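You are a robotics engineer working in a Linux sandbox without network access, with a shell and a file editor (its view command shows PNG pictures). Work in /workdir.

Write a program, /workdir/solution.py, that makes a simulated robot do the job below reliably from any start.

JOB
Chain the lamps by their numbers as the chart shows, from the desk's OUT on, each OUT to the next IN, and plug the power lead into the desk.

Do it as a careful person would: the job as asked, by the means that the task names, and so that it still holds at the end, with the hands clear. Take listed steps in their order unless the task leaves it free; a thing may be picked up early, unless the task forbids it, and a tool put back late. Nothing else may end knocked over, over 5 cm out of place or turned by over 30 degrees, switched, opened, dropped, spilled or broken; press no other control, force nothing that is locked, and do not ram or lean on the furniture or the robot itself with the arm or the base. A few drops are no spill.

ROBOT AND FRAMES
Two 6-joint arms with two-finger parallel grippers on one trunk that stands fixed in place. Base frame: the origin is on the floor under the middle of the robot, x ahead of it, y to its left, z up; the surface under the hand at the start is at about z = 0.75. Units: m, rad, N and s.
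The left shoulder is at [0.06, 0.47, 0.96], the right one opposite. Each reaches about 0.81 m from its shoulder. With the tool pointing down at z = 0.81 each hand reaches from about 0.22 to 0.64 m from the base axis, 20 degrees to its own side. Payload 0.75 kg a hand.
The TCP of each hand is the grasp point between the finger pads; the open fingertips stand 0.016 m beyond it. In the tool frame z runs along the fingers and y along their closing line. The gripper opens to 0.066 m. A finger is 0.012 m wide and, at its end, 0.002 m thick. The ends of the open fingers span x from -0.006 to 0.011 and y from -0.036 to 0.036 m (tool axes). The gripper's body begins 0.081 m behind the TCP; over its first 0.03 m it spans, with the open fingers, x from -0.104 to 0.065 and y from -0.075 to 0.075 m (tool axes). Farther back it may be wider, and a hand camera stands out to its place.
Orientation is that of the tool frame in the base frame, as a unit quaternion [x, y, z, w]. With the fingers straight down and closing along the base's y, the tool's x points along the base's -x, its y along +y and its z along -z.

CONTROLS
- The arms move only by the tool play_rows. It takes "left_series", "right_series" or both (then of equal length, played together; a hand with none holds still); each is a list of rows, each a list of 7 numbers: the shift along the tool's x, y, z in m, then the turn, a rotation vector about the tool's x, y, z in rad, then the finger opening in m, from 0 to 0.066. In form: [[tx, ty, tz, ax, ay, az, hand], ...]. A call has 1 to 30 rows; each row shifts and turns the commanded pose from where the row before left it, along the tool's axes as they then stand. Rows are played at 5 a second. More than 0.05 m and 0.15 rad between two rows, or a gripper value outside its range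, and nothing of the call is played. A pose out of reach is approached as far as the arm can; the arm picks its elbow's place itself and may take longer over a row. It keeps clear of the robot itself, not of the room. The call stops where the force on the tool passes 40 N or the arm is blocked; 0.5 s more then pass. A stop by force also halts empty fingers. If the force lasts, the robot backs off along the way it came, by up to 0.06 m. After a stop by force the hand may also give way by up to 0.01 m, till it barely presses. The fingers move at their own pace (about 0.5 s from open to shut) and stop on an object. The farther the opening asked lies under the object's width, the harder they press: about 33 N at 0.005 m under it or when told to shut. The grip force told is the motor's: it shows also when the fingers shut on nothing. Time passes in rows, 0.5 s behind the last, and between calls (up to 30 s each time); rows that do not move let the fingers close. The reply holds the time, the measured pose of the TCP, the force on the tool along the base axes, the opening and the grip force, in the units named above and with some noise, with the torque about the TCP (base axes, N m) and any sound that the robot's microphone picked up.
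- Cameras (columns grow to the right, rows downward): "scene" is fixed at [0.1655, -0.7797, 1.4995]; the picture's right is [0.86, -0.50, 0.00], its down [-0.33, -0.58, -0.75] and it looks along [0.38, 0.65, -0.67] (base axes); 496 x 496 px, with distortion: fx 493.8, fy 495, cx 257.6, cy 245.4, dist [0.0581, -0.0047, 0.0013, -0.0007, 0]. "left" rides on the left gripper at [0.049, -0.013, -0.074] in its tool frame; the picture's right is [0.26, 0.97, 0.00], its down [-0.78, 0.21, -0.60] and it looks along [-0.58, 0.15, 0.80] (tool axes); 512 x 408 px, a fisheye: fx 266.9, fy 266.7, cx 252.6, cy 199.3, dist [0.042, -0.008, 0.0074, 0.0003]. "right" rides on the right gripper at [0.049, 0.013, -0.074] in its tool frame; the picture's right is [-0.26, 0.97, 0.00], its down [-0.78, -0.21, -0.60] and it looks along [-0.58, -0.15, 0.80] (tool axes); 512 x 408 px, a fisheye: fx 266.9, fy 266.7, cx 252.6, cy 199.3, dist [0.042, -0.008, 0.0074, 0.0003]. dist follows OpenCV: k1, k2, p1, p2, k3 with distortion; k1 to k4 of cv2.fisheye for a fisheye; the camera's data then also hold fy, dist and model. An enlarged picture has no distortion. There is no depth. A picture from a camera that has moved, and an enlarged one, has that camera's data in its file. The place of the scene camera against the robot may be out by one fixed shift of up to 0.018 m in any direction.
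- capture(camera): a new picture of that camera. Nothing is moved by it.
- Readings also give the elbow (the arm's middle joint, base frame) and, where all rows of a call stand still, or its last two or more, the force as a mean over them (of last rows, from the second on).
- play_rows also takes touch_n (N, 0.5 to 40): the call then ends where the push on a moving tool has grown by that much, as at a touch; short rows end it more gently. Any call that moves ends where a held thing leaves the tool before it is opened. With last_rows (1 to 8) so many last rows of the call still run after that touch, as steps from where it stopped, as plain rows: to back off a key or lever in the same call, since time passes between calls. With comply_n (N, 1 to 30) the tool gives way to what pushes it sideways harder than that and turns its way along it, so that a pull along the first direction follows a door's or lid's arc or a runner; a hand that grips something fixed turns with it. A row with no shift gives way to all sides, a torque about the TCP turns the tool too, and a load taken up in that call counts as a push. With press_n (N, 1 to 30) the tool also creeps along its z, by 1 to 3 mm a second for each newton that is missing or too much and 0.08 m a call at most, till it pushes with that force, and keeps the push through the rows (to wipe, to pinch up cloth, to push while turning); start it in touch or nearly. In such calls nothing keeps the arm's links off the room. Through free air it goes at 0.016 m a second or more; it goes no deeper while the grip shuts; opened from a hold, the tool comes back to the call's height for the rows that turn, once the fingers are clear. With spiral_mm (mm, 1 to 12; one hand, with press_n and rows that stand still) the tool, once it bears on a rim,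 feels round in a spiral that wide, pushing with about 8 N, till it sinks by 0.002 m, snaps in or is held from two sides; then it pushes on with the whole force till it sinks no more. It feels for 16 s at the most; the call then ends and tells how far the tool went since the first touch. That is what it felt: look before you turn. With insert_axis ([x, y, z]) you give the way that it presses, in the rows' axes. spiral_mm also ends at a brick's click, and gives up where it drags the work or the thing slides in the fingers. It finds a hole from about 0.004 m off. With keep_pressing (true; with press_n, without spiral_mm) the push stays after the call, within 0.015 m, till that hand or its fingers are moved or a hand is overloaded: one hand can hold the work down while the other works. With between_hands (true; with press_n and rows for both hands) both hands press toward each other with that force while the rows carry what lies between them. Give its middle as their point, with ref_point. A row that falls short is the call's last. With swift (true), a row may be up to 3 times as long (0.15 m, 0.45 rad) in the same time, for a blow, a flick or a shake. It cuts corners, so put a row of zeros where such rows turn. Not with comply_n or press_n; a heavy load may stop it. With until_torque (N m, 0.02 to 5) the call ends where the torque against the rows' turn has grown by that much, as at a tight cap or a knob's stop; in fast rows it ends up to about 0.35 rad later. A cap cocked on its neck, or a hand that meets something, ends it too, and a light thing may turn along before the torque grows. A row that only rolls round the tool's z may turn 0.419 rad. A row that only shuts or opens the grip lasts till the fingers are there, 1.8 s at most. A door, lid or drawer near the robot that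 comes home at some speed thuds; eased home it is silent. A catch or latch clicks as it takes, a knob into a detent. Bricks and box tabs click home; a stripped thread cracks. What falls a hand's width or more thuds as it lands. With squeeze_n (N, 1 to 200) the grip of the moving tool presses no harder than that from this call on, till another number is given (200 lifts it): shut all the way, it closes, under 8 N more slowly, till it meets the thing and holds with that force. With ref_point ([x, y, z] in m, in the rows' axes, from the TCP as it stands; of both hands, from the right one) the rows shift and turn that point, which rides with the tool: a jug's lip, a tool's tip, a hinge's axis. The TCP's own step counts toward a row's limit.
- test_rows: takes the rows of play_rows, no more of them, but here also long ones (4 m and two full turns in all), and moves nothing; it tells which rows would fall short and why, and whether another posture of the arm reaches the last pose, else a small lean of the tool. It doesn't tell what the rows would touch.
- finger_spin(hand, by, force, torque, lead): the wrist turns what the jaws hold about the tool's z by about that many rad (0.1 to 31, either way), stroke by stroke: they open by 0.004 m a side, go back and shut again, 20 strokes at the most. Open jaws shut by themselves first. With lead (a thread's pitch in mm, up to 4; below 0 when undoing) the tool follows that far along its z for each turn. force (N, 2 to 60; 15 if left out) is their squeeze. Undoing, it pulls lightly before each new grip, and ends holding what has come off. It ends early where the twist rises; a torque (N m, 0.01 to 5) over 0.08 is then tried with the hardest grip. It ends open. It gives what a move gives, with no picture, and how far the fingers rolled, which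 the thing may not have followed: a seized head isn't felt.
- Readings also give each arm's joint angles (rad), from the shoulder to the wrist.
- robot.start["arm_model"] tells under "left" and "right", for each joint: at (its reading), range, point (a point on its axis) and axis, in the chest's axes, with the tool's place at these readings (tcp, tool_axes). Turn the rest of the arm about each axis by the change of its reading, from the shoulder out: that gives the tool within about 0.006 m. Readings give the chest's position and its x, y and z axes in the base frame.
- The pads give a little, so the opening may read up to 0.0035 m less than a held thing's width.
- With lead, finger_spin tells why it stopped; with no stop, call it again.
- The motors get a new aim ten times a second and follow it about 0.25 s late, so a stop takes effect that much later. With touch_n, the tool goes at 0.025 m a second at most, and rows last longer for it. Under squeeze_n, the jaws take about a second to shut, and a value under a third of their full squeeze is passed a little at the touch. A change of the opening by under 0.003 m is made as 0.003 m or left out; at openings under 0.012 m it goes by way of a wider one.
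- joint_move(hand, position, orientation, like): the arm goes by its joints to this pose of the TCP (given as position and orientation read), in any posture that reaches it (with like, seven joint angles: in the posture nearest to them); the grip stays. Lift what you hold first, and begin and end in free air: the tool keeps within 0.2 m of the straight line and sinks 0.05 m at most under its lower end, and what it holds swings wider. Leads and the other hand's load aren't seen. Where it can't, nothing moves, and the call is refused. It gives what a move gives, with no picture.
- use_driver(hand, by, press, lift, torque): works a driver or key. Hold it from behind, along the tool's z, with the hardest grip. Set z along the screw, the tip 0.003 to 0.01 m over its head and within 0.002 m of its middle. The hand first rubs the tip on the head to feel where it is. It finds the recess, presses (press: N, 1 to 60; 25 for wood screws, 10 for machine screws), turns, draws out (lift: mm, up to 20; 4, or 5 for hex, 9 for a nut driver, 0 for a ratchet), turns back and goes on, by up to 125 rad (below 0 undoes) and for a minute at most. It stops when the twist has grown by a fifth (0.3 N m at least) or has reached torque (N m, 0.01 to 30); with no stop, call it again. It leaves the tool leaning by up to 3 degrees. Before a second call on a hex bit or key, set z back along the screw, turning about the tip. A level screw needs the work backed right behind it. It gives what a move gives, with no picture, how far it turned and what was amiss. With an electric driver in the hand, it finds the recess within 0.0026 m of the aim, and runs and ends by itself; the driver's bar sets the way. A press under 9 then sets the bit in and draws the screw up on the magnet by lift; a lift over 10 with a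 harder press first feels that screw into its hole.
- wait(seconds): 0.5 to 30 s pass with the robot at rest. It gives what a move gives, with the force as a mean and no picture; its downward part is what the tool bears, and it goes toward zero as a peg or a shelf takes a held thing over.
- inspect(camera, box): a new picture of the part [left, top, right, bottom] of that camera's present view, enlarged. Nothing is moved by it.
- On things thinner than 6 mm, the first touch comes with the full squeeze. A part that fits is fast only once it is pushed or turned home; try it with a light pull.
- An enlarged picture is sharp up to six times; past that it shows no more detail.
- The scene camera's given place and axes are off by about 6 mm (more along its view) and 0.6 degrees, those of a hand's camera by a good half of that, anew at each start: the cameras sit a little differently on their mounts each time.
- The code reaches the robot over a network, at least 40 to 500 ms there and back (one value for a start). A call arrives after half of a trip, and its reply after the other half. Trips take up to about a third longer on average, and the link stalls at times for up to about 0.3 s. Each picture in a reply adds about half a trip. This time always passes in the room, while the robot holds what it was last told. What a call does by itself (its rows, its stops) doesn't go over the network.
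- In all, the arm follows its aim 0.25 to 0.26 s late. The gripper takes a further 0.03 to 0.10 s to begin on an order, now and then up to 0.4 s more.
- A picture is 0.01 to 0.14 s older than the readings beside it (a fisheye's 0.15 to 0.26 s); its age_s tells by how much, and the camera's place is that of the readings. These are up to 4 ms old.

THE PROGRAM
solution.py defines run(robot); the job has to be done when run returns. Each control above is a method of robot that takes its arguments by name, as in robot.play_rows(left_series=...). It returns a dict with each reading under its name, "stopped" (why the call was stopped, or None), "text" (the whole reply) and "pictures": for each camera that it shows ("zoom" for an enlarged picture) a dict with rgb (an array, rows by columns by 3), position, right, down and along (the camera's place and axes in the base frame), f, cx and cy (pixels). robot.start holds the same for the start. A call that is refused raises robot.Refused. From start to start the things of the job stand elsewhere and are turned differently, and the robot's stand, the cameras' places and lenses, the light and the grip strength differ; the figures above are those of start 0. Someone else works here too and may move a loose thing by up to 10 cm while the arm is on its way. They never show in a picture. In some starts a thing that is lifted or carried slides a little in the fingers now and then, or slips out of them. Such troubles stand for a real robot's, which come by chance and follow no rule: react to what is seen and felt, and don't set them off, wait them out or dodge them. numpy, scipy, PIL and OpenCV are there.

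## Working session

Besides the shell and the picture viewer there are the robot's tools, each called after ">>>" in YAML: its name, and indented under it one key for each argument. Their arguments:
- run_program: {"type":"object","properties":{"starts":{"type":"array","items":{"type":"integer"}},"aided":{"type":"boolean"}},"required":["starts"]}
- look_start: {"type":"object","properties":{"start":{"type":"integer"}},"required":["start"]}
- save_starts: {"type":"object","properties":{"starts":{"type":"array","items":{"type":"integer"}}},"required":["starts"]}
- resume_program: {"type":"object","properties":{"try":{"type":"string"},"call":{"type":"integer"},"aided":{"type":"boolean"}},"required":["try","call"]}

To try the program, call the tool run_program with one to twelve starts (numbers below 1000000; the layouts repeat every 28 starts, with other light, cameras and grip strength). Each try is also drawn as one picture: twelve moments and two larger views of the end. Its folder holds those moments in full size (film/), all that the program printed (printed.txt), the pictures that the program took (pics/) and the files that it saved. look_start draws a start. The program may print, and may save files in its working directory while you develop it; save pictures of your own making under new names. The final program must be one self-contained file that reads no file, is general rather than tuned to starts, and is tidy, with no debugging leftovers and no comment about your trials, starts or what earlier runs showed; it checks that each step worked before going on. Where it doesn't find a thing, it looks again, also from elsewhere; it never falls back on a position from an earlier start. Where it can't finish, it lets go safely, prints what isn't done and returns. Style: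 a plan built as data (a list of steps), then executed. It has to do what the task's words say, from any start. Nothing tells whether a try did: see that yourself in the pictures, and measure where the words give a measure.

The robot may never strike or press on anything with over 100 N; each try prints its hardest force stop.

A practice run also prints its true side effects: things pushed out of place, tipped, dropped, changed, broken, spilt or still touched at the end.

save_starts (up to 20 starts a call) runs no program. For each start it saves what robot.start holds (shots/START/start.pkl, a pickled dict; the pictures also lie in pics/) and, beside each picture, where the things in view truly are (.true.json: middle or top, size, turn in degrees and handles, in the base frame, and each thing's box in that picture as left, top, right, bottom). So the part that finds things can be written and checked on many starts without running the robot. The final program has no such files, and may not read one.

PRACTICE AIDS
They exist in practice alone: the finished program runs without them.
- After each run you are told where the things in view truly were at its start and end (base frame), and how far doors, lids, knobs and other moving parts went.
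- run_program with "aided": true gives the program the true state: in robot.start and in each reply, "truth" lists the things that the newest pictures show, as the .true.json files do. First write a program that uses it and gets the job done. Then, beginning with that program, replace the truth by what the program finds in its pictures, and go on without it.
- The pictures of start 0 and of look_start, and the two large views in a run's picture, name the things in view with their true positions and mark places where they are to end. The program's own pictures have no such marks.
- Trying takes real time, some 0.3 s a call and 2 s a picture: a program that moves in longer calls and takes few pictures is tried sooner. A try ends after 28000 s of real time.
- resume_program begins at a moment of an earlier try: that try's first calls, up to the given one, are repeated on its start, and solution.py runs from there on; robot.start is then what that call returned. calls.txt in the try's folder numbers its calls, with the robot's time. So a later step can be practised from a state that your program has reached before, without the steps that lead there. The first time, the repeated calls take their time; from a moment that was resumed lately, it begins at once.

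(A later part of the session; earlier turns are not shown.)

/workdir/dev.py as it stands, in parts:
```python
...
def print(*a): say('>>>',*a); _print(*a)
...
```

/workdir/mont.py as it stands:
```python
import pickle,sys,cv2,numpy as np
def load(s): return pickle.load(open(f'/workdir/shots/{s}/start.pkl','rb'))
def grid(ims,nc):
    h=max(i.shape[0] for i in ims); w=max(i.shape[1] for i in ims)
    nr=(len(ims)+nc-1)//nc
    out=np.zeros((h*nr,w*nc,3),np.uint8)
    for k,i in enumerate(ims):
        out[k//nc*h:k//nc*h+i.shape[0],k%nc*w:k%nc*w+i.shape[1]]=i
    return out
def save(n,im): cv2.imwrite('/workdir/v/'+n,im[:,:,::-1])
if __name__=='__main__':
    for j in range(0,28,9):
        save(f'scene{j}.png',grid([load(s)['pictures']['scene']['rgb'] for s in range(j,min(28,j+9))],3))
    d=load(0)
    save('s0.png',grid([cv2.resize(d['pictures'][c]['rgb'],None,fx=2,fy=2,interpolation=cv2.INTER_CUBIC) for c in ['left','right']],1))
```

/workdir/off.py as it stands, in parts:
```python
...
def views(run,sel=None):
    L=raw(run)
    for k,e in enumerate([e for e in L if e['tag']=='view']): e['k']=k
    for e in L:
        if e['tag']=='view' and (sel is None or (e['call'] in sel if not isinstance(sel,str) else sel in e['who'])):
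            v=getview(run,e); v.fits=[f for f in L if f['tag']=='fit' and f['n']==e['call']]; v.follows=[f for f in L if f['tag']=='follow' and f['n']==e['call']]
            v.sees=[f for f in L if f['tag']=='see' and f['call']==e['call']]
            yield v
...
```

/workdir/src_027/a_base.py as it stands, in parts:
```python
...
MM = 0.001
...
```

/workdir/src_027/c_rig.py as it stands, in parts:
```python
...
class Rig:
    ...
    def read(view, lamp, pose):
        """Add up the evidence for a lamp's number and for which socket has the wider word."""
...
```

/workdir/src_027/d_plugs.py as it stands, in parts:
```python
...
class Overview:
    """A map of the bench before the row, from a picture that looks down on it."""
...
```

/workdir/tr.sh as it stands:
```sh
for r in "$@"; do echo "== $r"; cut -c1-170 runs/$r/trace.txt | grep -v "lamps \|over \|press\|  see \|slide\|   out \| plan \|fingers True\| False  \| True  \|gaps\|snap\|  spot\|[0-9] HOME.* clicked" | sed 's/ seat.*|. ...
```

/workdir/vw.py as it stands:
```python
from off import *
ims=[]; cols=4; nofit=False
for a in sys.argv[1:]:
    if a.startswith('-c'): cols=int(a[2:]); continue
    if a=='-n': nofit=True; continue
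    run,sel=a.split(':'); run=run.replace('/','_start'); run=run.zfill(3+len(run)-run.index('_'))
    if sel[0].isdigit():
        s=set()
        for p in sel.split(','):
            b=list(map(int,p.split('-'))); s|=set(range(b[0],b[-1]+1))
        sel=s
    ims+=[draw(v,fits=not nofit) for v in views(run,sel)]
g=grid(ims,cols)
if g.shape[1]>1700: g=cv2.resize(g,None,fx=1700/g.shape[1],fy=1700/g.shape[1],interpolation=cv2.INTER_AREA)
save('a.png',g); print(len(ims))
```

```bash
cd /workdir && for s in 028_start57 028_start63 027_start51 028_start65 028_start66 027_start54; do sh tr.sh $s; done; sed -n 1,60p off.py
```

```text
== 028_start57
 67 115 SLID 549.8 197.1 750.0 | 0.0 0.0 -0.2 True
 78 135 pick left tilt 18 skew 0 along -17 CROSSED yel(384,194,17,1.00) gap 15.9
 114 192 pick left tilt 30 skew 0 along -17 yel(492,126,2,1.00) gap 15.9
 149 248 IN THE WAY lamp 1's OUT whi(460,-140,15,0.88) of lamp 2's OUT by 28
 158 263 pick right tilt 18 skew 0 along -17 whi(461,-139,15,0.91) gap 15.9
 164 274 put down 450.6 -162.6 h5.9
 176 296 pick left tilt 35 skew 0 along -17 red(487,31,-8,0.96) gap 15.9
 225 375 pick right tilt 22 skew 0 along -17 red(486,-26,-1,1.00) gap 15.9
 248 412 IN THE WAY lamp 2's OUT blu(461,-251,9,0.97) of lamp 4's IN by 4
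 257 427 pick right tilt 18 skew 0 along -17 CROSSED blu(424,-254,9,0.94) gap 15.9
 263 437 put down 461.4 -274.7 h-1.3
 276 458 pick right tilt 18 skew 0 along -17 whi(449,-158,7,0.94) gap 15.9
 310 512 slid search, q was 0.00 0.0 0.0 1.5 | 0.0 0.0 0.0
 310 512 pick right tilt 35 skew 22 along -17 whi(442,-80,72,0.89) gap 16.1
 347 572 pick right tilt 22 skew 0 along -17 SNUG blu(459,-184,9,0.88) gap 15.9
 393 644 pick right tilt 18 skew 0 along -17 CROSSED blu(433,-246,-42,0.90) gap 15.9
 425 694 pick right tilt 18 skew 0 along -17 CROSSED ora(392,-339,-8,1.00) gap 15.9
 461 749 pick right tilt 18 skew 0 along -17 CROSSED ora(411,-404,-48,1.00) gap 15.9
 521 840 pick left tilt 18 skew 0 along -17 bla(489,210,-2,1.00) gap 15.9
== 028_start63
 67 95 SLID 544.2 292.0 750.0 | 0.0 0.0 -0.1 True
 69 98 IN THE WAY the desk's OUT red(499,163,3,0.86) of lamp 1's OUT by 10
 78 110 pick left tilt 18 skew 0 along -17 red(484,161,5,1.00) gap 16.0
 84 119 put down 489.0 140.1 h-7.6
 95 134 pick left tilt 18 skew 0 along -17 CROSSED yel(424,270,-2,1.00) gap 16.0
 130 178 pick left tilt 18 skew 0 along -17 yel(478,196,-20,1.00) gap 16.0
 154 210 IN THE WAY lamp 1's OUT whi(493,-28,13,0.88) of lamp 2's OUT by 42
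 163 223 pick right tilt 18 skew 0 along -17 whi(482,-35,13,0.94) gap 16.0
 169 233 put down 472.4 -109.5 h-27.3
 181 250 pick left tilt 18 skew 0 along -17 red(485,141,-7,1.00) gap 16.0
 208 290 STAGING red(505,109,21,0.66) for [542.2 -73.9]
 217 309 pick left tilt 18 skew 0 along -17 SNUG red(490,97,20,0.93) gap 16.0
 223 321 put down 347.5 -111.6 h-103.2
 235 343 pick right tilt 26 skew 0 along -17 CROSSED red(357,-83,-100,1.00) gap 16.0
 270 393 pick right tilt 18 skew 0 along -17 whi(469,-108,-29,0.90) gap 16.0
 302 439 pick left tilt 35 skew -22 along -17 whi(487,24,14,0.87) gap 16.0
 337 488 pick right tilt 35 skew 0 along -17 blu(463,-153,5,0.86) gap 16.0
 370 533 pick right tilt 18 skew 0 along -17 SNUG CROSSED blu(439,-195,-36,0.90) gap 16.0
 402 575 pick right tilt 18 skew 0 along -17 CROSSED ora(456,-228,-69,1.00) gap 16.0
 433 616 pick right tilt 18 skew 0 along -17 CROSSED ora(416,-263,-57,1.00) gap 16.0
 492 698 pick left tilt 18 skew 0 along -17 bla(466,359,0,0.94) gap 16.0
== 027_start51
 63 93 pick left tilt 18 skew 0 along -17 CROSSED yel(345,149,23,1.00) gap 15.8
 95 135 pick left tilt 18 skew 0 along -17 CROSSED yel(380,98,-8,1.00) gap 15.8
 118 167 IN THE WAY lamp 1's OUT whi(379,-179,25,0.86) of lamp 2's OUT by 19
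 127 180 pick right tilt 18 skew 0 along -17 whi(380,-177,25,0.88) gap 15.8
 133 189 put down 391.2 -224.8 h4.0
 145 208 pick left tilt 22 skew 0 along -17 CROSSED red(309,29,36,1.00) gap 15.8
 181 258 SLID 453.4 -207.4 750.0 | 0.0 0.0 0.1 True
 194 278 pick right tilt 18 skew 0 along -17 red(393,-16,-1,1.00) gap 16.0
 227 323 pick right tilt 18 skew 0 along -17 whi(389,-219,4,0.90) gap 15.8
 260 366 pick right tilt 18 skew 0 along -17 whi(369,-116,39,0.85) gap 15.8
 297 417 pick right tilt 18 skew 0 along -17 CROSSED blu(328,-178,33,0.97) gap 15.8
 336 469 pick right tilt 18 skew 0 along -17 CROSSED blu(356,-267,-50,1.00) gap 15.8
 371 515 pick right tilt 18 skew -22 along -17 ora(392,-421,-17,1.00) gap 16.0
 405 559 pick right tilt 18 skew 0 along -17 CROSSED ora(379,-463,-23,1.00) gap 16.0
 464 635 pick left tilt 18 skew 0 along -17 bla(375,260,2,1.00) gap 16.0
== 028_start65
 63 86 pick left tilt 22 skew 0 along -17 CROSSED yel(397,117,24,1.00) gap 16.0
 94 124 pick left tilt 35 skew 0 along -17 yel(488,59,6,1.00) gap 16.0
 117 154 IN THE WAY lamp 1's OUT whi(437,-180,-23,0.81) of lamp 2's OUT by 15
 126 166 pick right tilt 18 skew 0 along -17 whi(441,-181,-22,0.89) gap 16.0
 132 174 put down 425.6 -203.4 h-34.7
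 134 176 STAGING red(504,-31,-43,0.90) for [555.1 -27.1]
 144 199 pick left tilt 26 skew 0 along -17 red(498,-22,-43,1.00) gap 16.0
 150 210 put down 347.2 -125.2 h-109.9
 164 234 slid search, q was 0.00 0.0 0.0 0.0 | 0.0 0.0 0.0
 164 234 pick right tilt 35 skew 0 along -17 CROSSED red(357,-124,-110,1.00) gap 16.0
 171 247 slid search, q was 0.00 -1.5 0.0 -12.9 | -0.0 24.0 0.0
 197 283 pick right tilt 18 skew 0 along -17 CROSSED red(445,-68,-26,1.00) gap 16.0
 233 328 pick right tilt 18 skew 0 along -17 whi(430,-202,-33,0.89) gap 16.0
 270 372 SLID 556.7 -127.4 750.0 | 0.0 0.0 0.1 True
 281 388 slid search, q was 0.00 -1.7 0.0 -2.1 | -0.0 12.0 0.0
 281 388 pick right tilt 26 skew 0 along -10 SNUG whi(468,-119,53,0.89) gap 16.0
 314 431 pick right tilt 18 skew 0 along -17 CROSSED blu(413,-224,22,0.88) gap 16.0
 345 471 pick right tilt 18 skew 0 along -17 CROSSED blu(422,-286,-56,1.00) gap 16.0
 379 511 pick right tilt 18 skew 0 along -17 ora(476,-436,8,1.00) gap 16.0
 422 554 SLID 557.0 -521.0 750.0 | 0.0 0.0 0.1 True
 433 568 pick right tilt 18 skew 0 along -17 CROSSED ora(453,-480,-29,1.00) gap 16.0
 486 633 pick left tilt 18 skew 0 along -17 bla(482,204,0,1.00) gap 16.0
== 028_start66
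 66 89 IN THE WAY the desk's OUT red(470,154,25,0.96) of lamp 1's OUT by 8
 75 100 pick left tilt 18 skew 0 along -17 CROSSED red(437,137,24,1.00) gap 15.9
 81 108 put down 471.7 131.8 h15.4
 92 122 pick left tilt 18 skew 0 along -17 CROSSED yel(452,283,-27,1.00) gap 15.9
 150 187 pick left tilt 18 skew 0 along -17 CROSSED yel(454,202,-14,1.00) gap 15.9
 174 218 IN THE WAY lamp 1's OUT whi(475,-86,-1,0.85) of lamp 2's OUT by 16
 183 230 pick right tilt 18 skew 0 along -17 whi(475,-86,-2,1.00) gap 15.9
 189 237 put down 475.2 -121.0 h-16.4
 201 254 pick left tilt 18 skew 0 along -17 CROSSED red(434,116,14,1.00) gap 15.9
 234 297 STAGING red(510,96,11,0.86) for [552.7 -80.2]
 243 316 pick left tilt 18 skew 0 along -17 CROSSED red(472,86,10,1.00) gap 15.9
 249 327 put down 351.8 -111.9 h-100.8
 261 347 pick right tilt 26 skew 0 along -17 CROSSED red(362,-93,-97,1.00) gap 15.9
 293 389 pick right tilt 18 skew 0 along -17 whi(472,-120,-16,0.91) gap 15.9
 330 435 SLID 554.5 20.1 750.0 | 0.0 0.0 -0.1 True
 332 438 STAGING whi(480,-26,23,0.86) for [554.6 48.1]
 342 459 pick right tilt 18 skew 0 along -17 whi(481,-26,23,0.89) gap 15.9
 348 470 put down 323.2 122.9 h101.9
 362 491 pick left tilt 30 skew -22 along -17 whi(340,113,94,1.00) gap 16.1
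 397 537 pick right tilt 35 skew 0 along -17 CROSSED blu(355,-111,11,1.00) gap 15.9
 400 542 slid search, q was 0.00 -3.0 0.0 1.5 | 0.0 0.0 0.0
 430 578 pick right tilt 18 skew 0 along -17 blu(389,-172,-76,0.94) gap 15.9
 468 622 pick right tilt 18 skew 0 along -17 CROSSED ora(405,-279,7,1.00) gap 15.9
 509 663 SLID 553.9 -370.8 750.0 | 0.0 0.0 0.0 True
 520 677 pick right tilt 18 skew 0 along -17 CROSSED ora(432,-320,-36,1.00) gap 15.9
 582 754 pick left tilt 18 skew 0 along -17 bla(468,353,-5,0.99) gap 16.1
== 027_start54
 63 98 pick left tilt 26 skew 0 along -17 CROSSED yel(427,92,3,1.00) gap 15.8
 97 146 pick left tilt 35 skew 0 along -17 yel(475,21,-30,1.00) gap 15.8
 119 179 IN THE WAY lamp 1's OUT whi(478,-180,24,0.88) of lamp 2's OUT by 50
 128 192 pick right tilt 18 skew 0 along -17 whi(480,-182,23,0.89) gap 15.8
 134 203 put down 469.3 -272.4 h-20.9
 145 219 pick right tilt 35 skew 0 along -17 CROSSED red(397,-16,22,1.00) gap 15.8
 183 274 pick right tilt 18 skew 0 along -17 CROSSED red(462,-87,-19,1.00) gap 15.8
 219 326 pick right tilt 18 skew 0 along -17 whi(466,-267,-17,0.98) gap 15.8
 252 373 pick right tilt 22 skew 0 along -17 whi(458,-127,49,0.89) gap 15.8
 294 433 pick right tilt 18 skew 0 along -17 CROSSED blu(421,-217,12,0.86) gap 15.8
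 333 489 pick right tilt 18 skew 0 along -17 CROSSED blu(420,-296,-57,0.85) gap 15.8
 369 539 pick right tilt 18 skew -22 along -17 CROSSED ora(401,-438,-25,1.00) gap 15.9
 410 591 SLID 541.4 -524.9 750.0 | 0.0 0.0 -0.9 True
 421 608 pick right tilt 18 skew 0 along -17 CROSSED ora(410,-486,-52,1.00) gap 15.8
 498 712 pick left tilt 18 skew 0 along -17 bla(495,187,4,0.99) gap 15.8
import glob,pickle,sys,os
exec(''.join(open(f).read() for f in sorted(glob.glob('/workdir/src/*.py'))))
from mont import grid,save
np.set_printoptions(suppress=True,linewidth=200,precision=2)
def mm(v): return np.round(np.asarray(v)*1000,1)
def six(v): return '%6.1f %6.1f %6.1f | %5.1f %5.1f %5.1f'%(*(v[:3]*1000),*(v[3:]/DEG))
def p6(T): return six(between(np.eye(4),T))
def unview(d):
    v=View.__new__(View); v.__dict__.update(d); v.rgb=v.rgb.astype(np.float32); v.grey=v.rgb.mean(2); return v
def logs(run,tag=None):
    out=[]
    with open(f'/workdir/runs/{run}/log.pkl','rb') as f:
        while True:
            try: e=pickle.load(f)
            except EOFError: break
            if tag is None or e['tag'] in tag.split(','):
                if 'view' in e: e['view']=unview(e['view'])
                out.append(e)
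    return out
def show(v,pts=(),k=1,gamma=1,col=(255,0,255)):
    im=(255*(v.rgb/255)**gamma).astype(np.uint8)
    if k!=1: im=cv2.resize(im,None,fx=k,fy=k,interpolation=cv2.INTER_CUBIC)
    if v.blocked is not None:
        for c in cv2.findContours(v.blocked,cv2.RETR_LIST,cv2.CHAIN_APPROX_NONE)[0]: cv2.polylines(im,[(c*k).astype(np.int32)],True,(0,200,255))
    for P in pts:
        for u in v.project(np.atleast_2d(P)):
            if abs(u).max()<3000: cv2.circle(im,tuple(((u+.5)*k-.5).round().astype(int)),1,col,-1)
    return im

def reblock(v,gap,margin=.7*MM):
    v.blocked=np.zeros(v.grey.shape,np.uint8)
    for side in(1,-1): v.blocked|=v.outline(place(v.tool,finger_body(gap,side,70*MM,margin)))

def raw(run):
    out=[]
    with open(f'/workdir/runs/{run}/log.pkl','rb') as f:
        while True:
            try: out.append(pickle.load(f))
            except EOFError: return out
def getview(run,e,L=None):
    fs=sorted([f for f in glob.glob(f'/workdir/runs/{run}/pics/*.png') if not os.path.basename(f).startswith('000')],key=lambda f:int(os.path.basename(f).split('_')[0]))[e['k']:]
    v=View.__new__(View); v.__dict__.update({k:e[k] for k in('size','focal','centre','fisheye','pose','joints','tool')})
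    v.rgb=cv2.imread(fs[0])[:,:,::-1].astype(np.float32); v.grey=v.rgb.mean(2); reblock(v,e['gap']); v.n=e['call']; v.gap=e['gap']; v.hand=e['hand']; v.who=e['who']
    return v
def views(run,sel=None):
    L=raw(run)
    for k,e in enumerate([e for e in L if e['tag']=='view']): e['k']=k
    for e in L:
        if e['tag']=='view' and (sel is None or (e['call'] in sel if not isinstance(sel,str) else sel in e['who'])):
            v=getview(run,e); v.fits=[f for f in L if f['tag']=='fit' and f['n']==e['call']]; v.follows=[f for f in L if f['tag']=='follow' and f['n']==e['call']]
            v.sees=[f for f in L if f['tag']=='see' and f['call']==e['call']]
            yield v
def draw(v,gamma=.75,fits=True):
    im=(255*(v.rgb/255)**gamma).astype(np.uint8).copy()
    F=v.fits if fits else []
    F=[f for i,f in enumerate(F) if i==len(F)-1 or np.linalg.norm(F[i+1]['pose'][:3,3]-f['pose'][:3,3])>.007]
    for f in F:
        n=min(len(f['px']),len(f['agree']))
        for u,a,s in zip(f['px'][:n],f['agree'],f['vis']):
            if s and abs(u).max()<3000: cv2.circle(im,tuple(u.round().astype(int)),1,(255,0,255) if a else (0,255,255),-1)
```

```bash
cd /workdir && for s in 028_start58 028_start65; do echo == $s; grep "gaps\|plan\|HOME\|  out \|SLID" runs/$s/trace.txt | cut -c1-150; done; sh tr.sh 028_start58
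```

```text
== 028_start58
  66    93 gaps [(543, 235, 2.4, False), (551, 94, -0.7, True), (527, -35, -0.6, False), (548, -161, -0.7, True), (546, -288, -0.5, True), (545, -415,
  77   111 plan the desk's OUT 200 yel(482,187,-20,0.90)
  77   111 plan lamp 1's IN 122 yel(460,136,-21,0.90)
  77   111 plan lamp 1's OUT 66 red(506,48,-23,0.92)
  77   111 plan lamp 2's IN -133 red(484,-3,-21,0.93)
  77   111 plan lamp 2's OUT -189 whi(448,-79,31,0.80)
  77   111 plan lamp 3's IN -7 whi(419,-30,31,0.81)
  77   111 plan lamp 3's OUT -63 blu(424,-174,4,0.93)
  77   111 plan lamp 4's IN -260 blu(428,-231,3,0.70)
  77   111 plan lamp 4's OUT -316 ora(466,-318,7,0.89)
  77   111 plan lamp 5's IN -387 ora(474,-374,5,0.88)
  93   132 SLID  554.5  240.2  750.0 |   0.0   0.0  -0.9 True
 127   175    out 0.2   -2.0   -0.0    2.3 |  -1.2   3.1  -0.1
 127   175 HOME the desk's OUT clicked unit  554.6  240.1  750.0 |   0.0   0.0  -0.8
 172   236    out 0.3   -1.8   -0.1    2.2 |  -1.3   2.1  -0.3
 172   236 HOME lamp 1's IN clicked unit  552.5   94.4  750.0 |   0.0   0.0  -0.9
 260   352    out 0.3   -1.1    0.2    1.1 |  -1.1   1.4  -0.5
 260   352 HOME lamp 1's OUT clicked unit  552.8   94.3  750.0 |   0.0   0.0  -0.7
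 296   407    out 0.2   -1.2   -0.0    1.3 |   1.6   2.9  -0.8
 296   407 HOME lamp 2's IN clicked unit  549.0 -160.0  750.0 |   0.0   0.0  -0.5
 334   454    out 0.1   -1.2    0.0    1.0 |   1.3   3.6  -0.1
 334   454 HOME lamp 2's OUT clicked unit  550.4 -160.5  750.0 |   0.0   0.0  -0.9
 349   474 SLID  550.9  -34.5  750.0 |   0.0   0.0  -0.5 True
 382   518    out -0.3   -1.1   -0.1    0.5 |  -0.3   2.8   0.5
 382   518 HOME lamp 3's IN clicked unit  550.9  -34.3  750.0 |   0.0   0.0  -0.2
 447   599    out 0.4   -1.0    0.2    0.8 |   0.9   1.9   0.2
 447   599 HOME lamp 3's OUT clicked unit  548.6  -37.4  750.0 |   0.0   0.0   2.2
 482   645    out -0.2   -1.0   -0.1    0.8 |   1.4   3.8  -1.1
 482   645 HOME lamp 4's IN clicked unit  548.6 -287.8  750.0 |   0.0   0.0  -0.2
 517   686    out 0.3   -2.1    0.3    2.4 |   2.5   3.8   0.7
 517   686 HOME lamp 4's OUT clicked unit  548.7 -287.7  750.0 |   0.0   0.0  -0.6
 552   726    out 0.8   -1.8    0.1    1.6 |   3.1   2.6   2.0
 552   726 HOME lamp 5's IN clicked unit  546.5 -415.1  750.0 |   0.0   0.0   0.2
 554   728    out 0.7   -1.8    0.1    1.6 |   3.0   2.5   2.0
 554   728 HOME lamp 5's IN clicked unit  546.4 -415.1  750.0 |   0.0   0.0   0.2
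 556   730    out 0.5   -2.2    0.3    2.5 |   2.4   3.3   0.2
 556   730 HOME lamp 4's OUT clicked unit  548.7 -287.7  750.0 |   0.0   0.0  -0.6
 558   733    out 0.2   -1.0    0.1    0.6 |   2.2   2.9  -1.8
 558   733 HOME lamp 4's IN clicked unit  548.7 -287.6  750.0 |   0.0   0.0  -0.2
 560   735    out 0.2   -0.6    0.1    0.3 |   1.6   1.6   0.7
 560   735 HOME lamp 3's OUT clicked unit  548.3  -37.3  750.0 |   0.0   0.0   1.9
 562   737    out 1.5   -2.5   -0.2    0.7 |   0.1   1.5   3.0
 562   737 HOME lamp 3's IN clicked unit  548.4  -37.5  750.0 |   0.0   0.0   2.6
 564   740    out 2.5   -3.5    1.0    3.2 |   4.5   1.6  -2.9
 564   740 HOME lamp 2's OUT clicked unit  547.8 -157.4  750.0 |   0.0   0.0  -3.1
 566   742    out 0.5   -1.6    0.3    1.5 |   2.0   2.6  -0.8
 566   742 HOME lamp 2's IN clicked unit  547.6 -157.5  750.0 |   0.0   0.0  -2.9
 569   749    out 0.3   -1.4    0.0    1.2 |  -1.5   1.6   0.1
 569   749 HOME lamp 1's OUT clicked unit  552.7   94.2  750.0 |   0.0   0.0  -0.7
 571   751    out 0.5   -2.1   -0.1    2.2 |  -1.3   2.2  -0.3
 571   751 HOME lamp 1's IN clicked unit  552.6   94.1  750.0 |   0.0   0.0  -0.7
 573   753    out 0.3   -2.1   -0.1    2.3 |  -1.3   2.8   0.1
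 573   753 HOME the desk's OUT clicked unit  554.8  240.0  750.0 |   0.0   0.0  -0.8
 606   793    out -0.1   -0.6   -0.4    4.2 |   2.1  -2.8  -2.4
 606   793 HOME the desk's power socket clicked unit  554.7  239.9  750.0 |   0.0   0.0  -0.7
 608   795    out 0.4   -2.3   -0.1    2.5 |  -1.2   2.4   0.2
 608   795 HOME the desk's OUT clicked unit  554.7  239.5  750.0 |   0.0   0.0  -0.9
== 028_start65
  40    52 gaps [(554, 141, 0.1, True), (554, 1, -0.1, True), (532, -129, 0.4, False), (554, -254, 0.0, True), (554, -381, 0.2, True), (545, -513, -5.
  51    69 plan the desk's OUT 106 yel(430,136,23,0.89)
  51    69 plan lamp 1's IN 29 yel(457,87,21,0.86)
  51    69 plan lamp 1's OUT -27 red(504,-30,-38,0.87)
  51    69 plan lamp 2's IN -226 red(476,-80,-39,0.90)
  51    69 plan lamp 2's OUT -282 whi(436,-180,-23,0.86)
  51    69 plan lamp 3's IN -101 whi(459,-128,-21,0.86)
  51    69 plan lamp 3's OUT -157 blu(427,-257,6,0.96)
  51    69 plan lamp 4's IN -353 blu(433,-314,7,0.97)
  51    69 plan lamp 4's OUT -409 ora(469,-437,8,0.90)
  51    69 plan lamp 5's IN -485 ora(477,-492,10,0.72)
  83   109    out 0.4   -2.0    0.1    2.0 |  -1.5   3.4  -0.3
  83   109 HOME the desk's OUT clicked unit  555.0  139.8  750.0 |   0.0   0.0   0.1
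 114   148    out 1.0   -2.1   -0.2    1.0 |  -1.5   2.5  -0.2
 114   148 HOME lamp 1's IN clicked unit  555.2    0.9  750.0 |   0.0   0.0  -0.2
 184   265    out 0.5   -2.2    0.5    1.9 |   1.2   2.7   0.5
 184   265 HOME lamp 1's OUT clicked unit  556.8    2.3  750.0 |   0.0   0.0   0.1
 220   310    out 0.1   -1.4    0.2    1.6 |   2.5   2.7  -0.9
 220   310 HOME lamp 2's IN clicked unit  556.2 -253.4  750.0 |   0.0   0.0   0.4
 255   354    out 0.4   -1.4   -0.0    1.2 |   1.6   2.3   0.5
 255   354 HOME lamp 2's OUT clicked unit  556.6 -253.8  750.0 |   0.0   0.0   0.0
 270   372 SLID  556.7 -127.4  750.0 |   0.0   0.0   0.1 True
 301   413    out 0.5   -1.1    0.1    0.6 |   1.4   2.0  -0.3
 301   413 HOME lamp 3's IN clicked unit  556.3 -127.0  750.0 |   0.0   0.0   0.4
 334   455    out 0.6   -1.4    0.4    1.0 |   1.7   1.8  -1.3
 334   455 HOME lamp 3's OUT clicked unit  554.6 -130.6  750.0 |   0.0   0.0   2.4
 368   497    out 0.1   -1.3    0.0    1.0 |  -0.7   5.4  -0.7
 368   497 HOME lamp 4's IN clicked unit  556.4 -381.0  750.0 |   0.0   0.0   0.4
 406   538    out 0.3   -2.2    0.2    2.4 |   2.7   3.5  -0.3
 406   538 HOME lamp 4's OUT clicked unit  556.7 -380.9  750.0 |   0.0   0.0   0.0
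 422   554 SLID  557.0 -521.0  750.0 |   0.0   0.0   0.1 True
 454   591    out 1.3   -2.2    0.4    1.5 |   3.0   1.5  -0.1
 454   591 HOME lamp 5's IN clicked unit  556.6 -520.7  750.0 |   0.0   0.0   0.4
 456   593    out 1.2   -2.2    0.4    1.5 |   2.9   1.7  -0.2
 456   593 HOME lamp 5's IN clicked unit  556.7 -520.8  750.0 |   0.0   0.0   0.4
 458   595    out 0.4   -2.0    0.3    2.3 |   2.2   2.5  -0.1
 458   595 HOME lamp 4's OUT clicked unit  556.8 -380.9  750.0 |   0.0   0.0   0.1
 460   597    out 0.2   -0.8    0.1    0.7 |   2.0   1.9  -0.7
 460   597 HOME lamp 4's IN clicked unit  556.5 -381.2  750.0 |   0.0   0.0   0.3
 462   600    out 0.6   -1.3    0.0    1.0 |   1.1   1.5  -0.0
 462   600 HOME lamp 3's OUT clicked unit  554.6 -130.5  750.0 |   0.0   0.0   2.4
 464   602    out 1.6   -2.1   -0.2    0.8 |   0.4   1.1   3.5
 464   602 HOME lamp 3's IN clicked unit  554.7 -130.2  750.0 |   0.0   0.0   2.6
 466   604    out 1.0   -2.0    0.3    1.2 |  -1.0   3.2  -3.4
 466   604 HOME lamp 2's OUT clicked unit  553.4 -249.4  750.0 |   0.0   0.0  -3.6
 468   606    out 2.0   -2.5    0.3    1.8 |   0.3   5.6  -2.3
 468   606 HOME lamp 2's IN clicked unit  553.3 -249.4  750.0 |   0.0   0.0  -3.4
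 470   609    out 0.6   -2.9    0.6    1.9 |   0.6   3.5   0.6
 470   609 HOME lamp 1's OUT clicked unit  556.8    2.1  750.0 |   0.0   0.0   0.1
 473   616    out 2.9   -2.5   -0.5    1.8 |  -2.8   2.9   0.3
 473   616 HOME lamp 1's IN clicked unit  556.0    0.4  750.0 |   0.0   0.0   0.2
 475   618    out 2.2   -2.3   -0.7    2.0 |  -3.2   3.6   2.6
 475   618 HOME the desk's OUT clicked unit  555.4  139.9  750.0 |   0.0   0.0   0.1
 509   659    out -0.1   -0.9   -0.3    5.1 |   1.0  -4.4  -1.4
 509   659 HOME the desk's power socket clicked unit  556.4  140.1  750.0 |   0.0   0.0   0.4
 511   661    out 0.8   -2.3   -0.7    2.1 |  -2.1   3.3   2.8
 511   661 HOME the desk's OUT clicked unit  555.7  139.9  750.0 |   0.0   0.0  -0.2
== 028_start58
 93 132 SLID 554.5 240.2 750.0 | 0.0 0.0 -0.9 True
 106 149 pick left tilt 18 skew 0 along -17 CROSSED yel(445,200,-22,1.00) gap 15.8
 138 191 pick left tilt 18 skew 0 along -17 CROSSED yel(431,148,-36,1.00) gap 15.8
 175 242 IN THE WAY lamp 1's OUT whi(449,-78,31,0.85) of lamp 2's OUT by 28
 184 254 pick right tilt 18 skew 0 along -17 whi(446,-80,30,0.89) gap 15.8
 190 263 put down 440.8 -112.1 h17.6
 204 283 pick left tilt 35 skew 0 along -17 red(488,55,-22,0.96) gap 15.8
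 276 381 pick right tilt 26 skew 22 along -17 red(474,5,3,1.00) gap 15.8
 309 425 pick right tilt 18 skew 0 along -17 whi(439,-112,19,0.87) gap 15.8
 349 474 SLID 550.9 -34.5 750.0 | 0.0 0.0 -0.5 True
 360 490 pick right tilt 35 skew 0 along -17 SNUG whi(441,-34,36,0.86) gap 15.8
 395 535 pick right tilt 30 skew 0 along -17 SNUG CROSSED blu(401,-132,20,0.74) gap 15.8
 458 615 pick right tilt 18 skew 0 along -17 CROSSED blu(411,-204,-60,0.97) gap 15.8
 493 660 pick right tilt 18 skew 0 along -17 ora(466,-317,8,1.00) gap 15.8
 528 700 pick right tilt 18 skew 0 along -17 CROSSED ora(451,-368,-16,1.00) gap 15.8
 584 768 pick left tilt 18 skew 0 along -17 bla(492,278,1,0.96) gap 15.8
```

```bash
cd /workdir && cut -c1-170 runs/028_start58/trace.txt | awk '$1>=383 && $1<=447'; python3 vw.py 28/58:382-447 -c6 -n
```

```text
 384   520    over blu(437,-124,20,0.90)
 384   520    over blu(437,-124,20,0.90)
 386   523    over blu(429,-231,5,0.93) blu(436,-124,18,0.81)
 395   535 pick right tilt 30 skew 0 along -17 SNUG CROSSED blu(401,-132,20,0.74) gap 15.8 seat    1.6   -0.9   -1.2 |  -0.1  -1.1  -0.3
 398   540   see True kin [-31.3   0.   -0.9] vis [-31.2   6.7  -0.1] seat    0.5   -0.1   -0.2 |  -0.6  -0.4   0.2 q 0.86
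 402   544   see True kin [-6.5 -0.2 -0.2] vis [-7.6  0.   0.8] seat   -1.1    0.3    0.6 |   0.7  -0.2  -0.1 q 0.81
 405   549   press 5 [-2.4  0.6 -1.1] F [-21.8 -15.9   7.3] lag [ 22.5 -14.6   2.3] 
 406   549   see True kin [-2.4  0.6 -1.1] vis [-2.7  1.1 -1.2] seat    0.0    0.1    0.0 |   0.1   0.2   0.3 q 0.82
 407   551   press 8 [-1.9  1.  -0.4] F [-14.1  -1.8   7.9] lag [ 28.3 -22.7   2.5] 
 408   552   press 10 [-1.8  0.9 -0.4] F [-17.5  -1.8   8.7] lag [ 34.8 -28.6   4.9] 
 409   555   press -3 [-15.   10.2  -5.6] F [ 5.4  5.6 -5.7] lag [ 2.2  3.  14.1] 
 411   556   see True kin [-29.8  -0.7  -2.7] vis [-28.5  -1.   -5.1] seat    0.3    0.1   -1.2 |  -0.0   0.8  -0.0 q 0.89
 415   561   see True kin [-5.9 -0.   0. ] vis [-6.4  0.5  0.5] seat   -0.2    0.0    0.1 |   0.3  -0.3   0.1 q 0.84
 418   565   press 5 [-3.3  2.3 -2.2] F [-20.6 -13.7   4.3] lag [ 22.8 -15.7   3.4] 
 419   565   see True kin [-3.3  2.3 -2.2] vis [-4.4  3.2 -2. ] seat   -0.0    0.1    0.1 |  -0.0   0.5   0.3 q 0.90
 420   567   press 8 [-3.8  3.6 -2.3] F [-12.    0.1   5.3] lag [ 27.9 -22.5   3.5] 
 421   568   press 10 [-3.9  3.5 -2.5] F [-19.6  -7.3   5.7] lag [ 34.4 -28.    4.9] 
 422   571   press -3 [-17.9  11.6  -8.9] F [10.6 12.  -5.3] lag [ 2.1  4.6 15. ] 
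 424   573   see True kin [-29.9   1.2  -2.2] vis [-30.1   0.6  -3.3] seat    0.4   -0.1   -0.2 |  -0.1  -0.1  -0.3 q 0.85
 428   577   see True kin [-7.1  1.3  1. ] vis [-6.4  1.6  1.5] seat   -0.3    0.1    0.1 |   0.3  -0.3   0.3 q 0.82
 430   579   see True kin [-4.5 -0.8  0.6] vis [-3.8 -0.4  0.2] seat    0.1   -0.0   -0.1 |   0.1  -0.0   0.0 q 0.89
 433   583   press 5 [1.8 0.1 0.7] F [-8.5 -2.6  1.8] lag [ 17.8 -14.2   1.5] 
 434   583   see True kin [1.8 0.1 0.7] vis [1.7 0.1 0.2] seat   -0.3   -0.1   -0.2 |  -0.2   0.8  -0.3 q 0.77
 435   586   press 8 [ 4.6 -0.2  0.3] F [-11.5  -4.1   0.6] lag [ 25.3 -22.6   3.2] 
 436   587   press 10 [ 5.1 -0.2  0.2] F [-19.7  -8.3   3.9] lag [ 33.7 -29.    4.8] 
 437   588   press 12 [ 5.6 -0.3  0.1] F [-16.5  -2.4   3.3] lag [ 39.3 -35.1   6.4] 
 438   589   press 14 [ 5.9 -0.6  0.1] F [-26.2 -11.7   3.1] lag [ 45.2 -41.    7.9] 
 439   590   press 16 [ 6.2 -0.6 -0. ] F [-25.6  -7.6   4.6] lag [ 50.7 -47.4   9.4] 
 440   591   press 19 [ 6.4 -0.6 -0. ] F [-27.5 -10.    3.7] lag [ 51.9 -44.4  13.2] 
 441   592   press 22 [8.8 0.2 0.2] F [-26.1 -11.1   0.3] lag [ 51.3 -42.4  16.7] 
 442   593    !! None snap []
 442   593   press 22 [12.2  3.5 -0.5] F [-15.4   6.4   4.3] lag [ 49.9 -45.4  18. ] WIGGLE [0. 0. 4.]
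 447   599    out 0.4   -1.0    0.2    0.8 |   0.9   1.9   0.2
 447   599 HOME lamp 3's OUT clicked unit  548.6  -37.4  750.0 |   0.0   0.0   2.2
17
```

View /workdir/v/a.png

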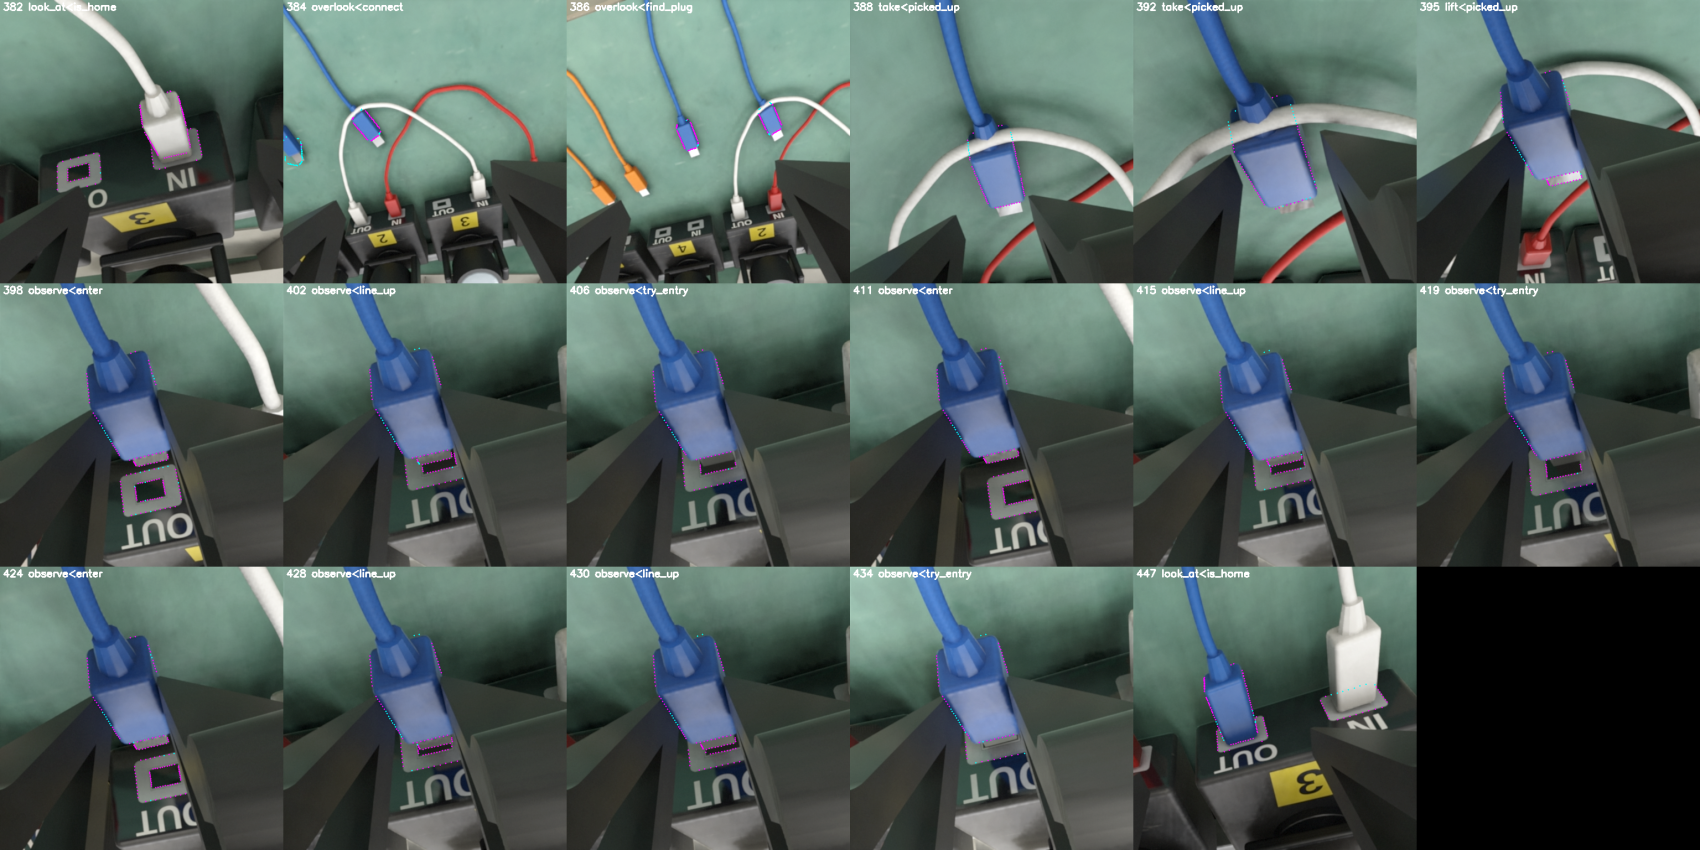

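```bash
cd /workdir && cat > e37.py <<'EOF'
import glob,re,numpy as np,os,sys
for d in sorted(glob.glob('runs/%s_start*'%sys.argv[1])):
    s=int(d.split('start')[1]); 
    if not os.path.exists(d+'/trace.txt'): continue
    T=open(d+'/trace.txt').read()
    H=re.findall(r"^ *(\d+) +\d+ HOME (.*?) (?:clicked|NO CLICK) unit +(\S+) +(\S+) .*?(\S+)$",T,re.M)
    if not H: continue
    yaw=np.median([float(h[4]) for h in H]); out=[]; told=set()
    for h in H:
        u=h[1].split("'")[0]
        if abs(float(h[4])-yaw)>1.6 and u not in told: told.add(u); out.append((h[0],h[1],round(float(h[4])-yaw,1)))
    if out: print(d,'layout',s%28,out)
EOF
python3 e37.py '02[3-8]'
```

```text
runs/026_start35 layout 7 [('262', "lamp 2's IN", np.float64(-2.2))]
runs/027_start43 layout 15 [('456', "lamp 5's IN", np.float64(-2.5))]
runs/028_start58 layout 2 [('447', "lamp 3's OUT", np.float64(2.8)), ('564', "lamp 2's OUT", np.float64(-2.4))]
runs/028_start63 layout 7 [('257', "lamp 2's IN", np.float64(-2.2))]
runs/028_start65 layout 9 [('334', "lamp 3's OUT", np.float64(2.2)), ('466', "lamp 2's OUT", np.float64(-3.8))]
runs/028_start71 layout 15 [('427', "lamp 5's IN", np.float64(-1.9))]
```

```bash
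cd /workdir && diff <(cat src_027/*.py) <(cat src/*.py) | head -150; python3 vw.py 28/65:301-316 28/63:220-257 -c6 -n
```

```text
1708c1708
<         drawn = hand.drawn(backward * max(-backward[0] * near_row, 25 * MM * hold.covered))
---
>         drawn = hand.drawn(backward * max(-backward[0] * near_row, 40 * MM * hold.covered))
14
```

View /workdir/v/a.png

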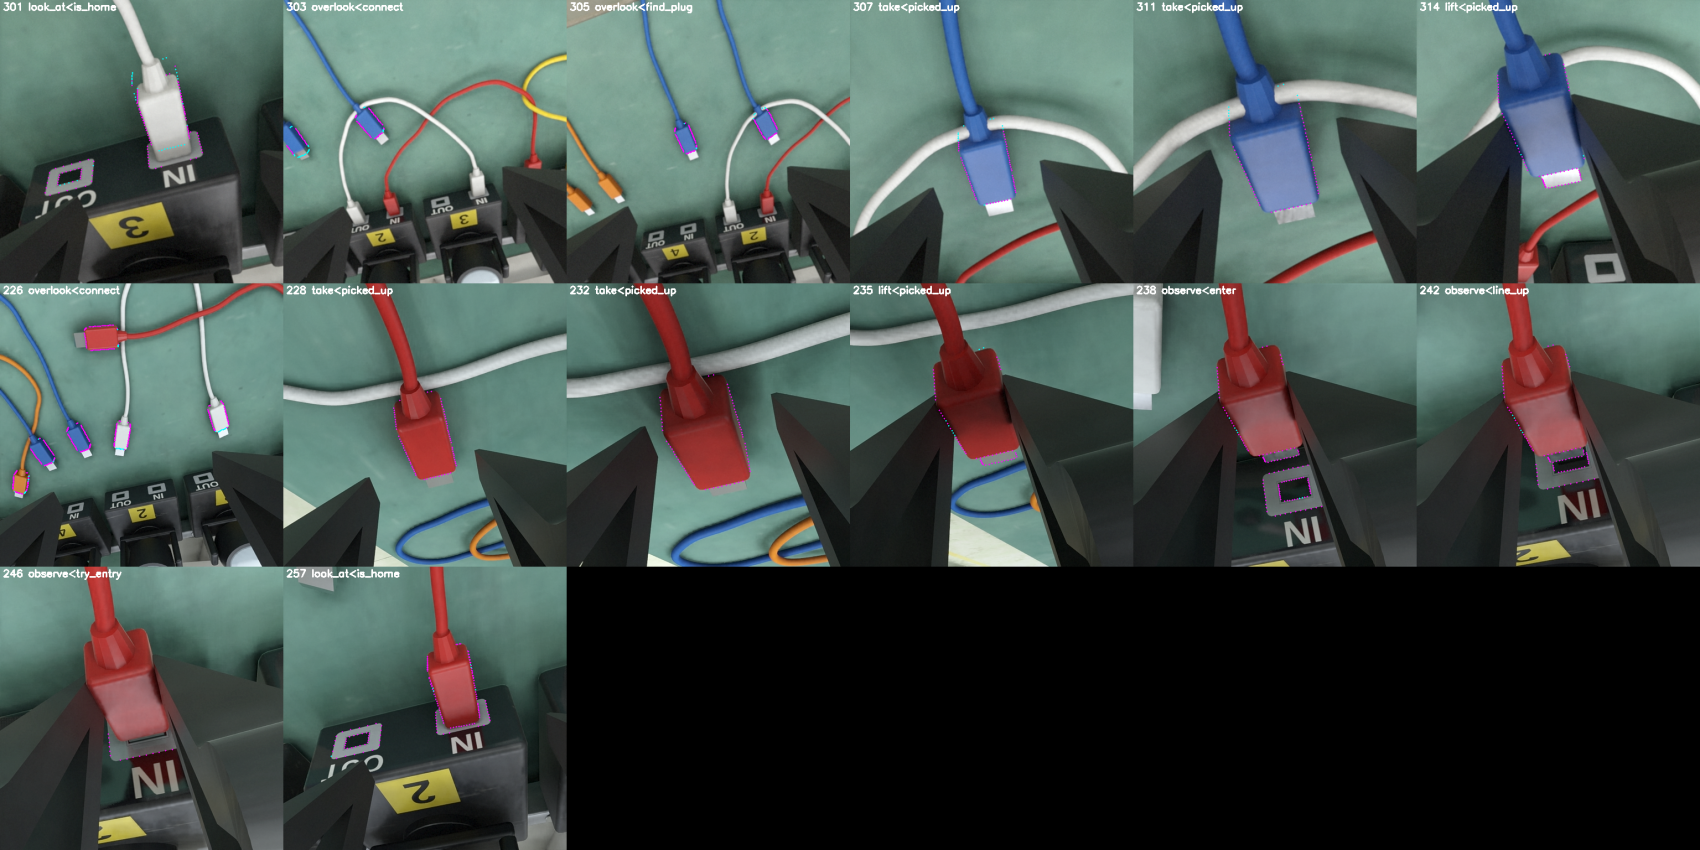

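```bash
cd /workdir && python3 vw.py 28/62:608-630 -c5 -n; grep -h "!!" runs/02[6-8]_*/trace.txt | awk '{print $4,$5}' | sort | uniq -c; tail -20 runs/028_start62/calls.txt | cut -c1-200; cat runs/028_start62/printed.txt
```

```text
11
      2 None None
      1 None pop
    396 None snap
      1 None thud
641 898.4 s play_rows
642 899.3 s play_rows
643 900.0 s inspect
644 901.1 s play_rows
645 902.1 s play_rows
646 903.0 s play_rows
647 903.8 s inspect
648 904.8 s play_rows
649 905.7 s play_rows
650 906.6 s play_rows
651 907.5 s play_rows
652 908.8 s play_rows
653 909.9 s play_rows
654 911.4 s play_rows
655 912.8 s play_rows
656 913.6 s inspect
657 914.9 s play_rows
658 915.6 s inspect
659 918.1 s play_rows
660 919.0 s play_rows
lamp 1's OUT: the plug has clicked, but isn't seen clearly
lamp 1's IN: the plug has clicked, but isn't seen clearly
```

View /workdir/v/a.png

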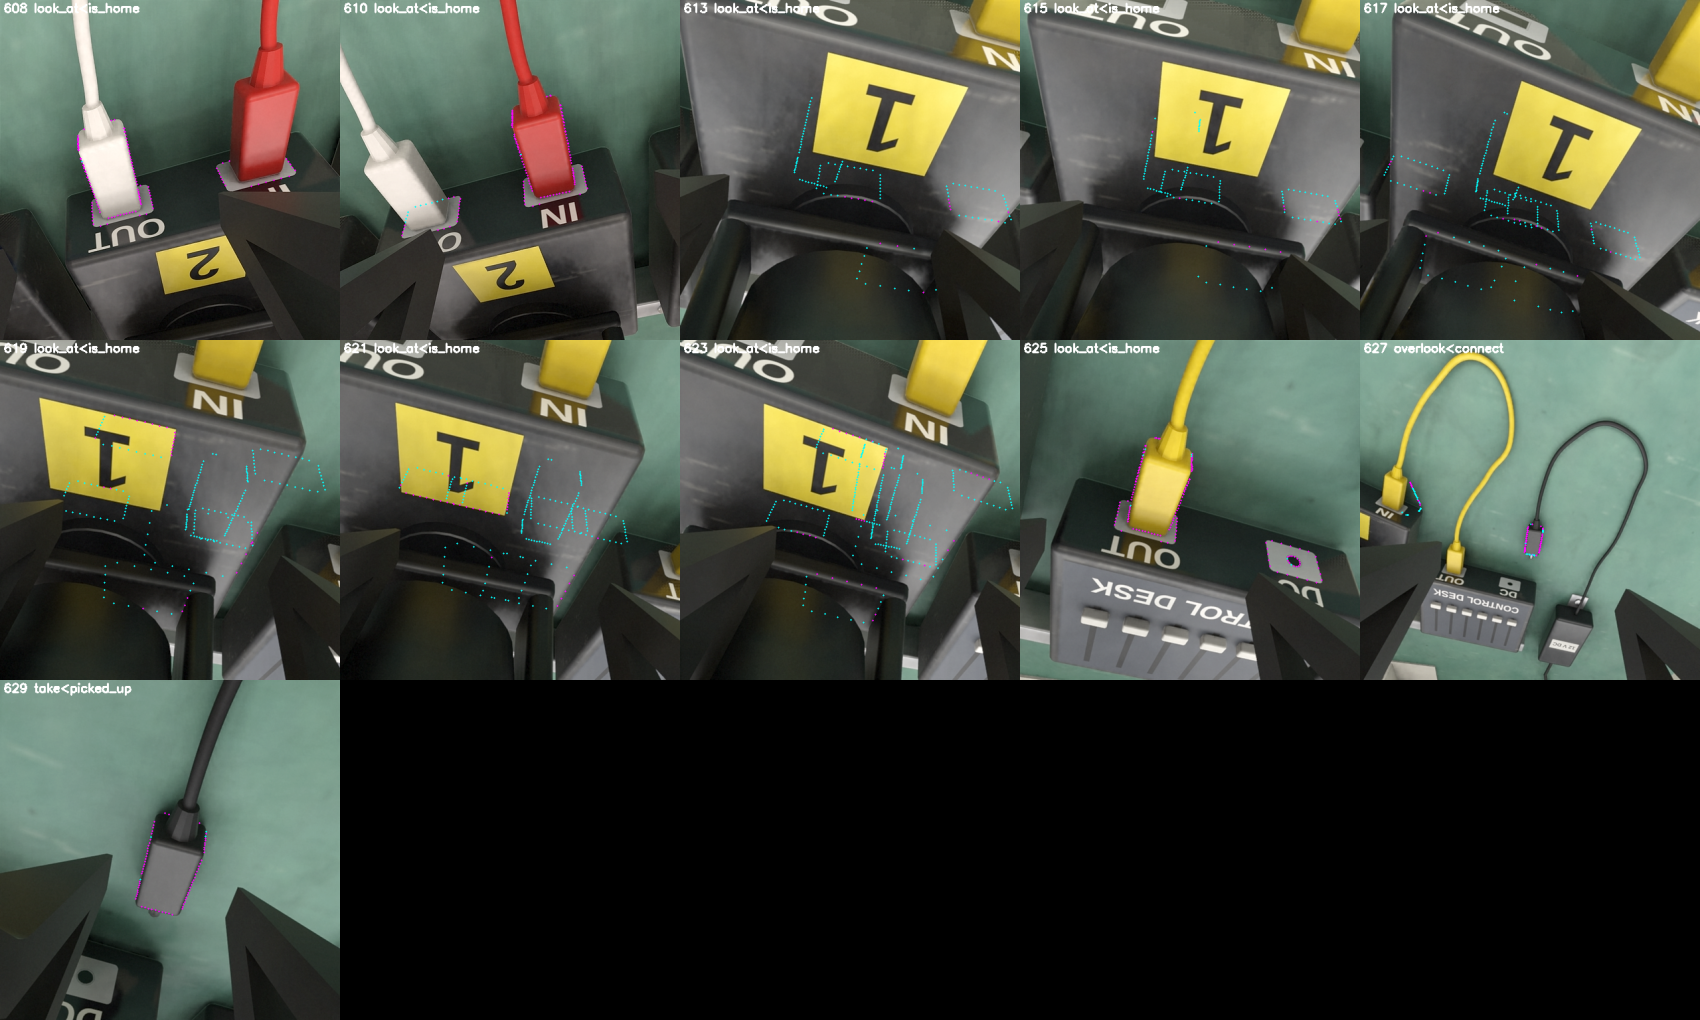

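```bash
cd /workdir && cat > e38.py <<'EOF'
from off import *
import re
for run in sorted(glob.glob('runs/028_start*'))+sorted(glob.glob('runs/027_start*')):
    run=run[5:]
    front=int(re.search(r"gaps \[\((\d+)",open(f'runs/{run}/trace.txt').read()).group(1))
    out=[]
    for v in views(run,'view_from<find_row') :
        pass
    for v in views(run,'overlook'):
        o=Overview(v,front*MM)
        col=o.layers['bench'][:,100:200].mean(1); sh=o.shown[:,100:200].mean(1)
        i=np.argmax(col>0.5)
        if sh[max(i-4,0)]>0.8 and i>4: out.append(round(o.ground[i,0,0]*1000))
    print(run,front,out[:8])
EOF
python3 e38.py
```

```text
028_start55 499 [233]
028_start56 494 []
028_start57 533 []
028_start58 543 []
028_start59 556 [290]
028_start60 558 []
028_start62 503 [239, 237]
028_start63 533 []
028_start64 540 []
028_start65 554 []
028_start66 553 [287, 287, 287, 287, 287, 287, 287]
028_start71 440 []
027_start43 439 []
027_start44 488 []
027_start45 546 []
027_start46 508 [242, 240, 240, 240, 238]
027_start47 550 []
027_start48 500 [234, 234, 234, 234, 234]
027_start49 504 []
027_start50 552 []
027_start51 452 []
027_start52 513 []
027_start53 502 []
027_start54 548 []
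```

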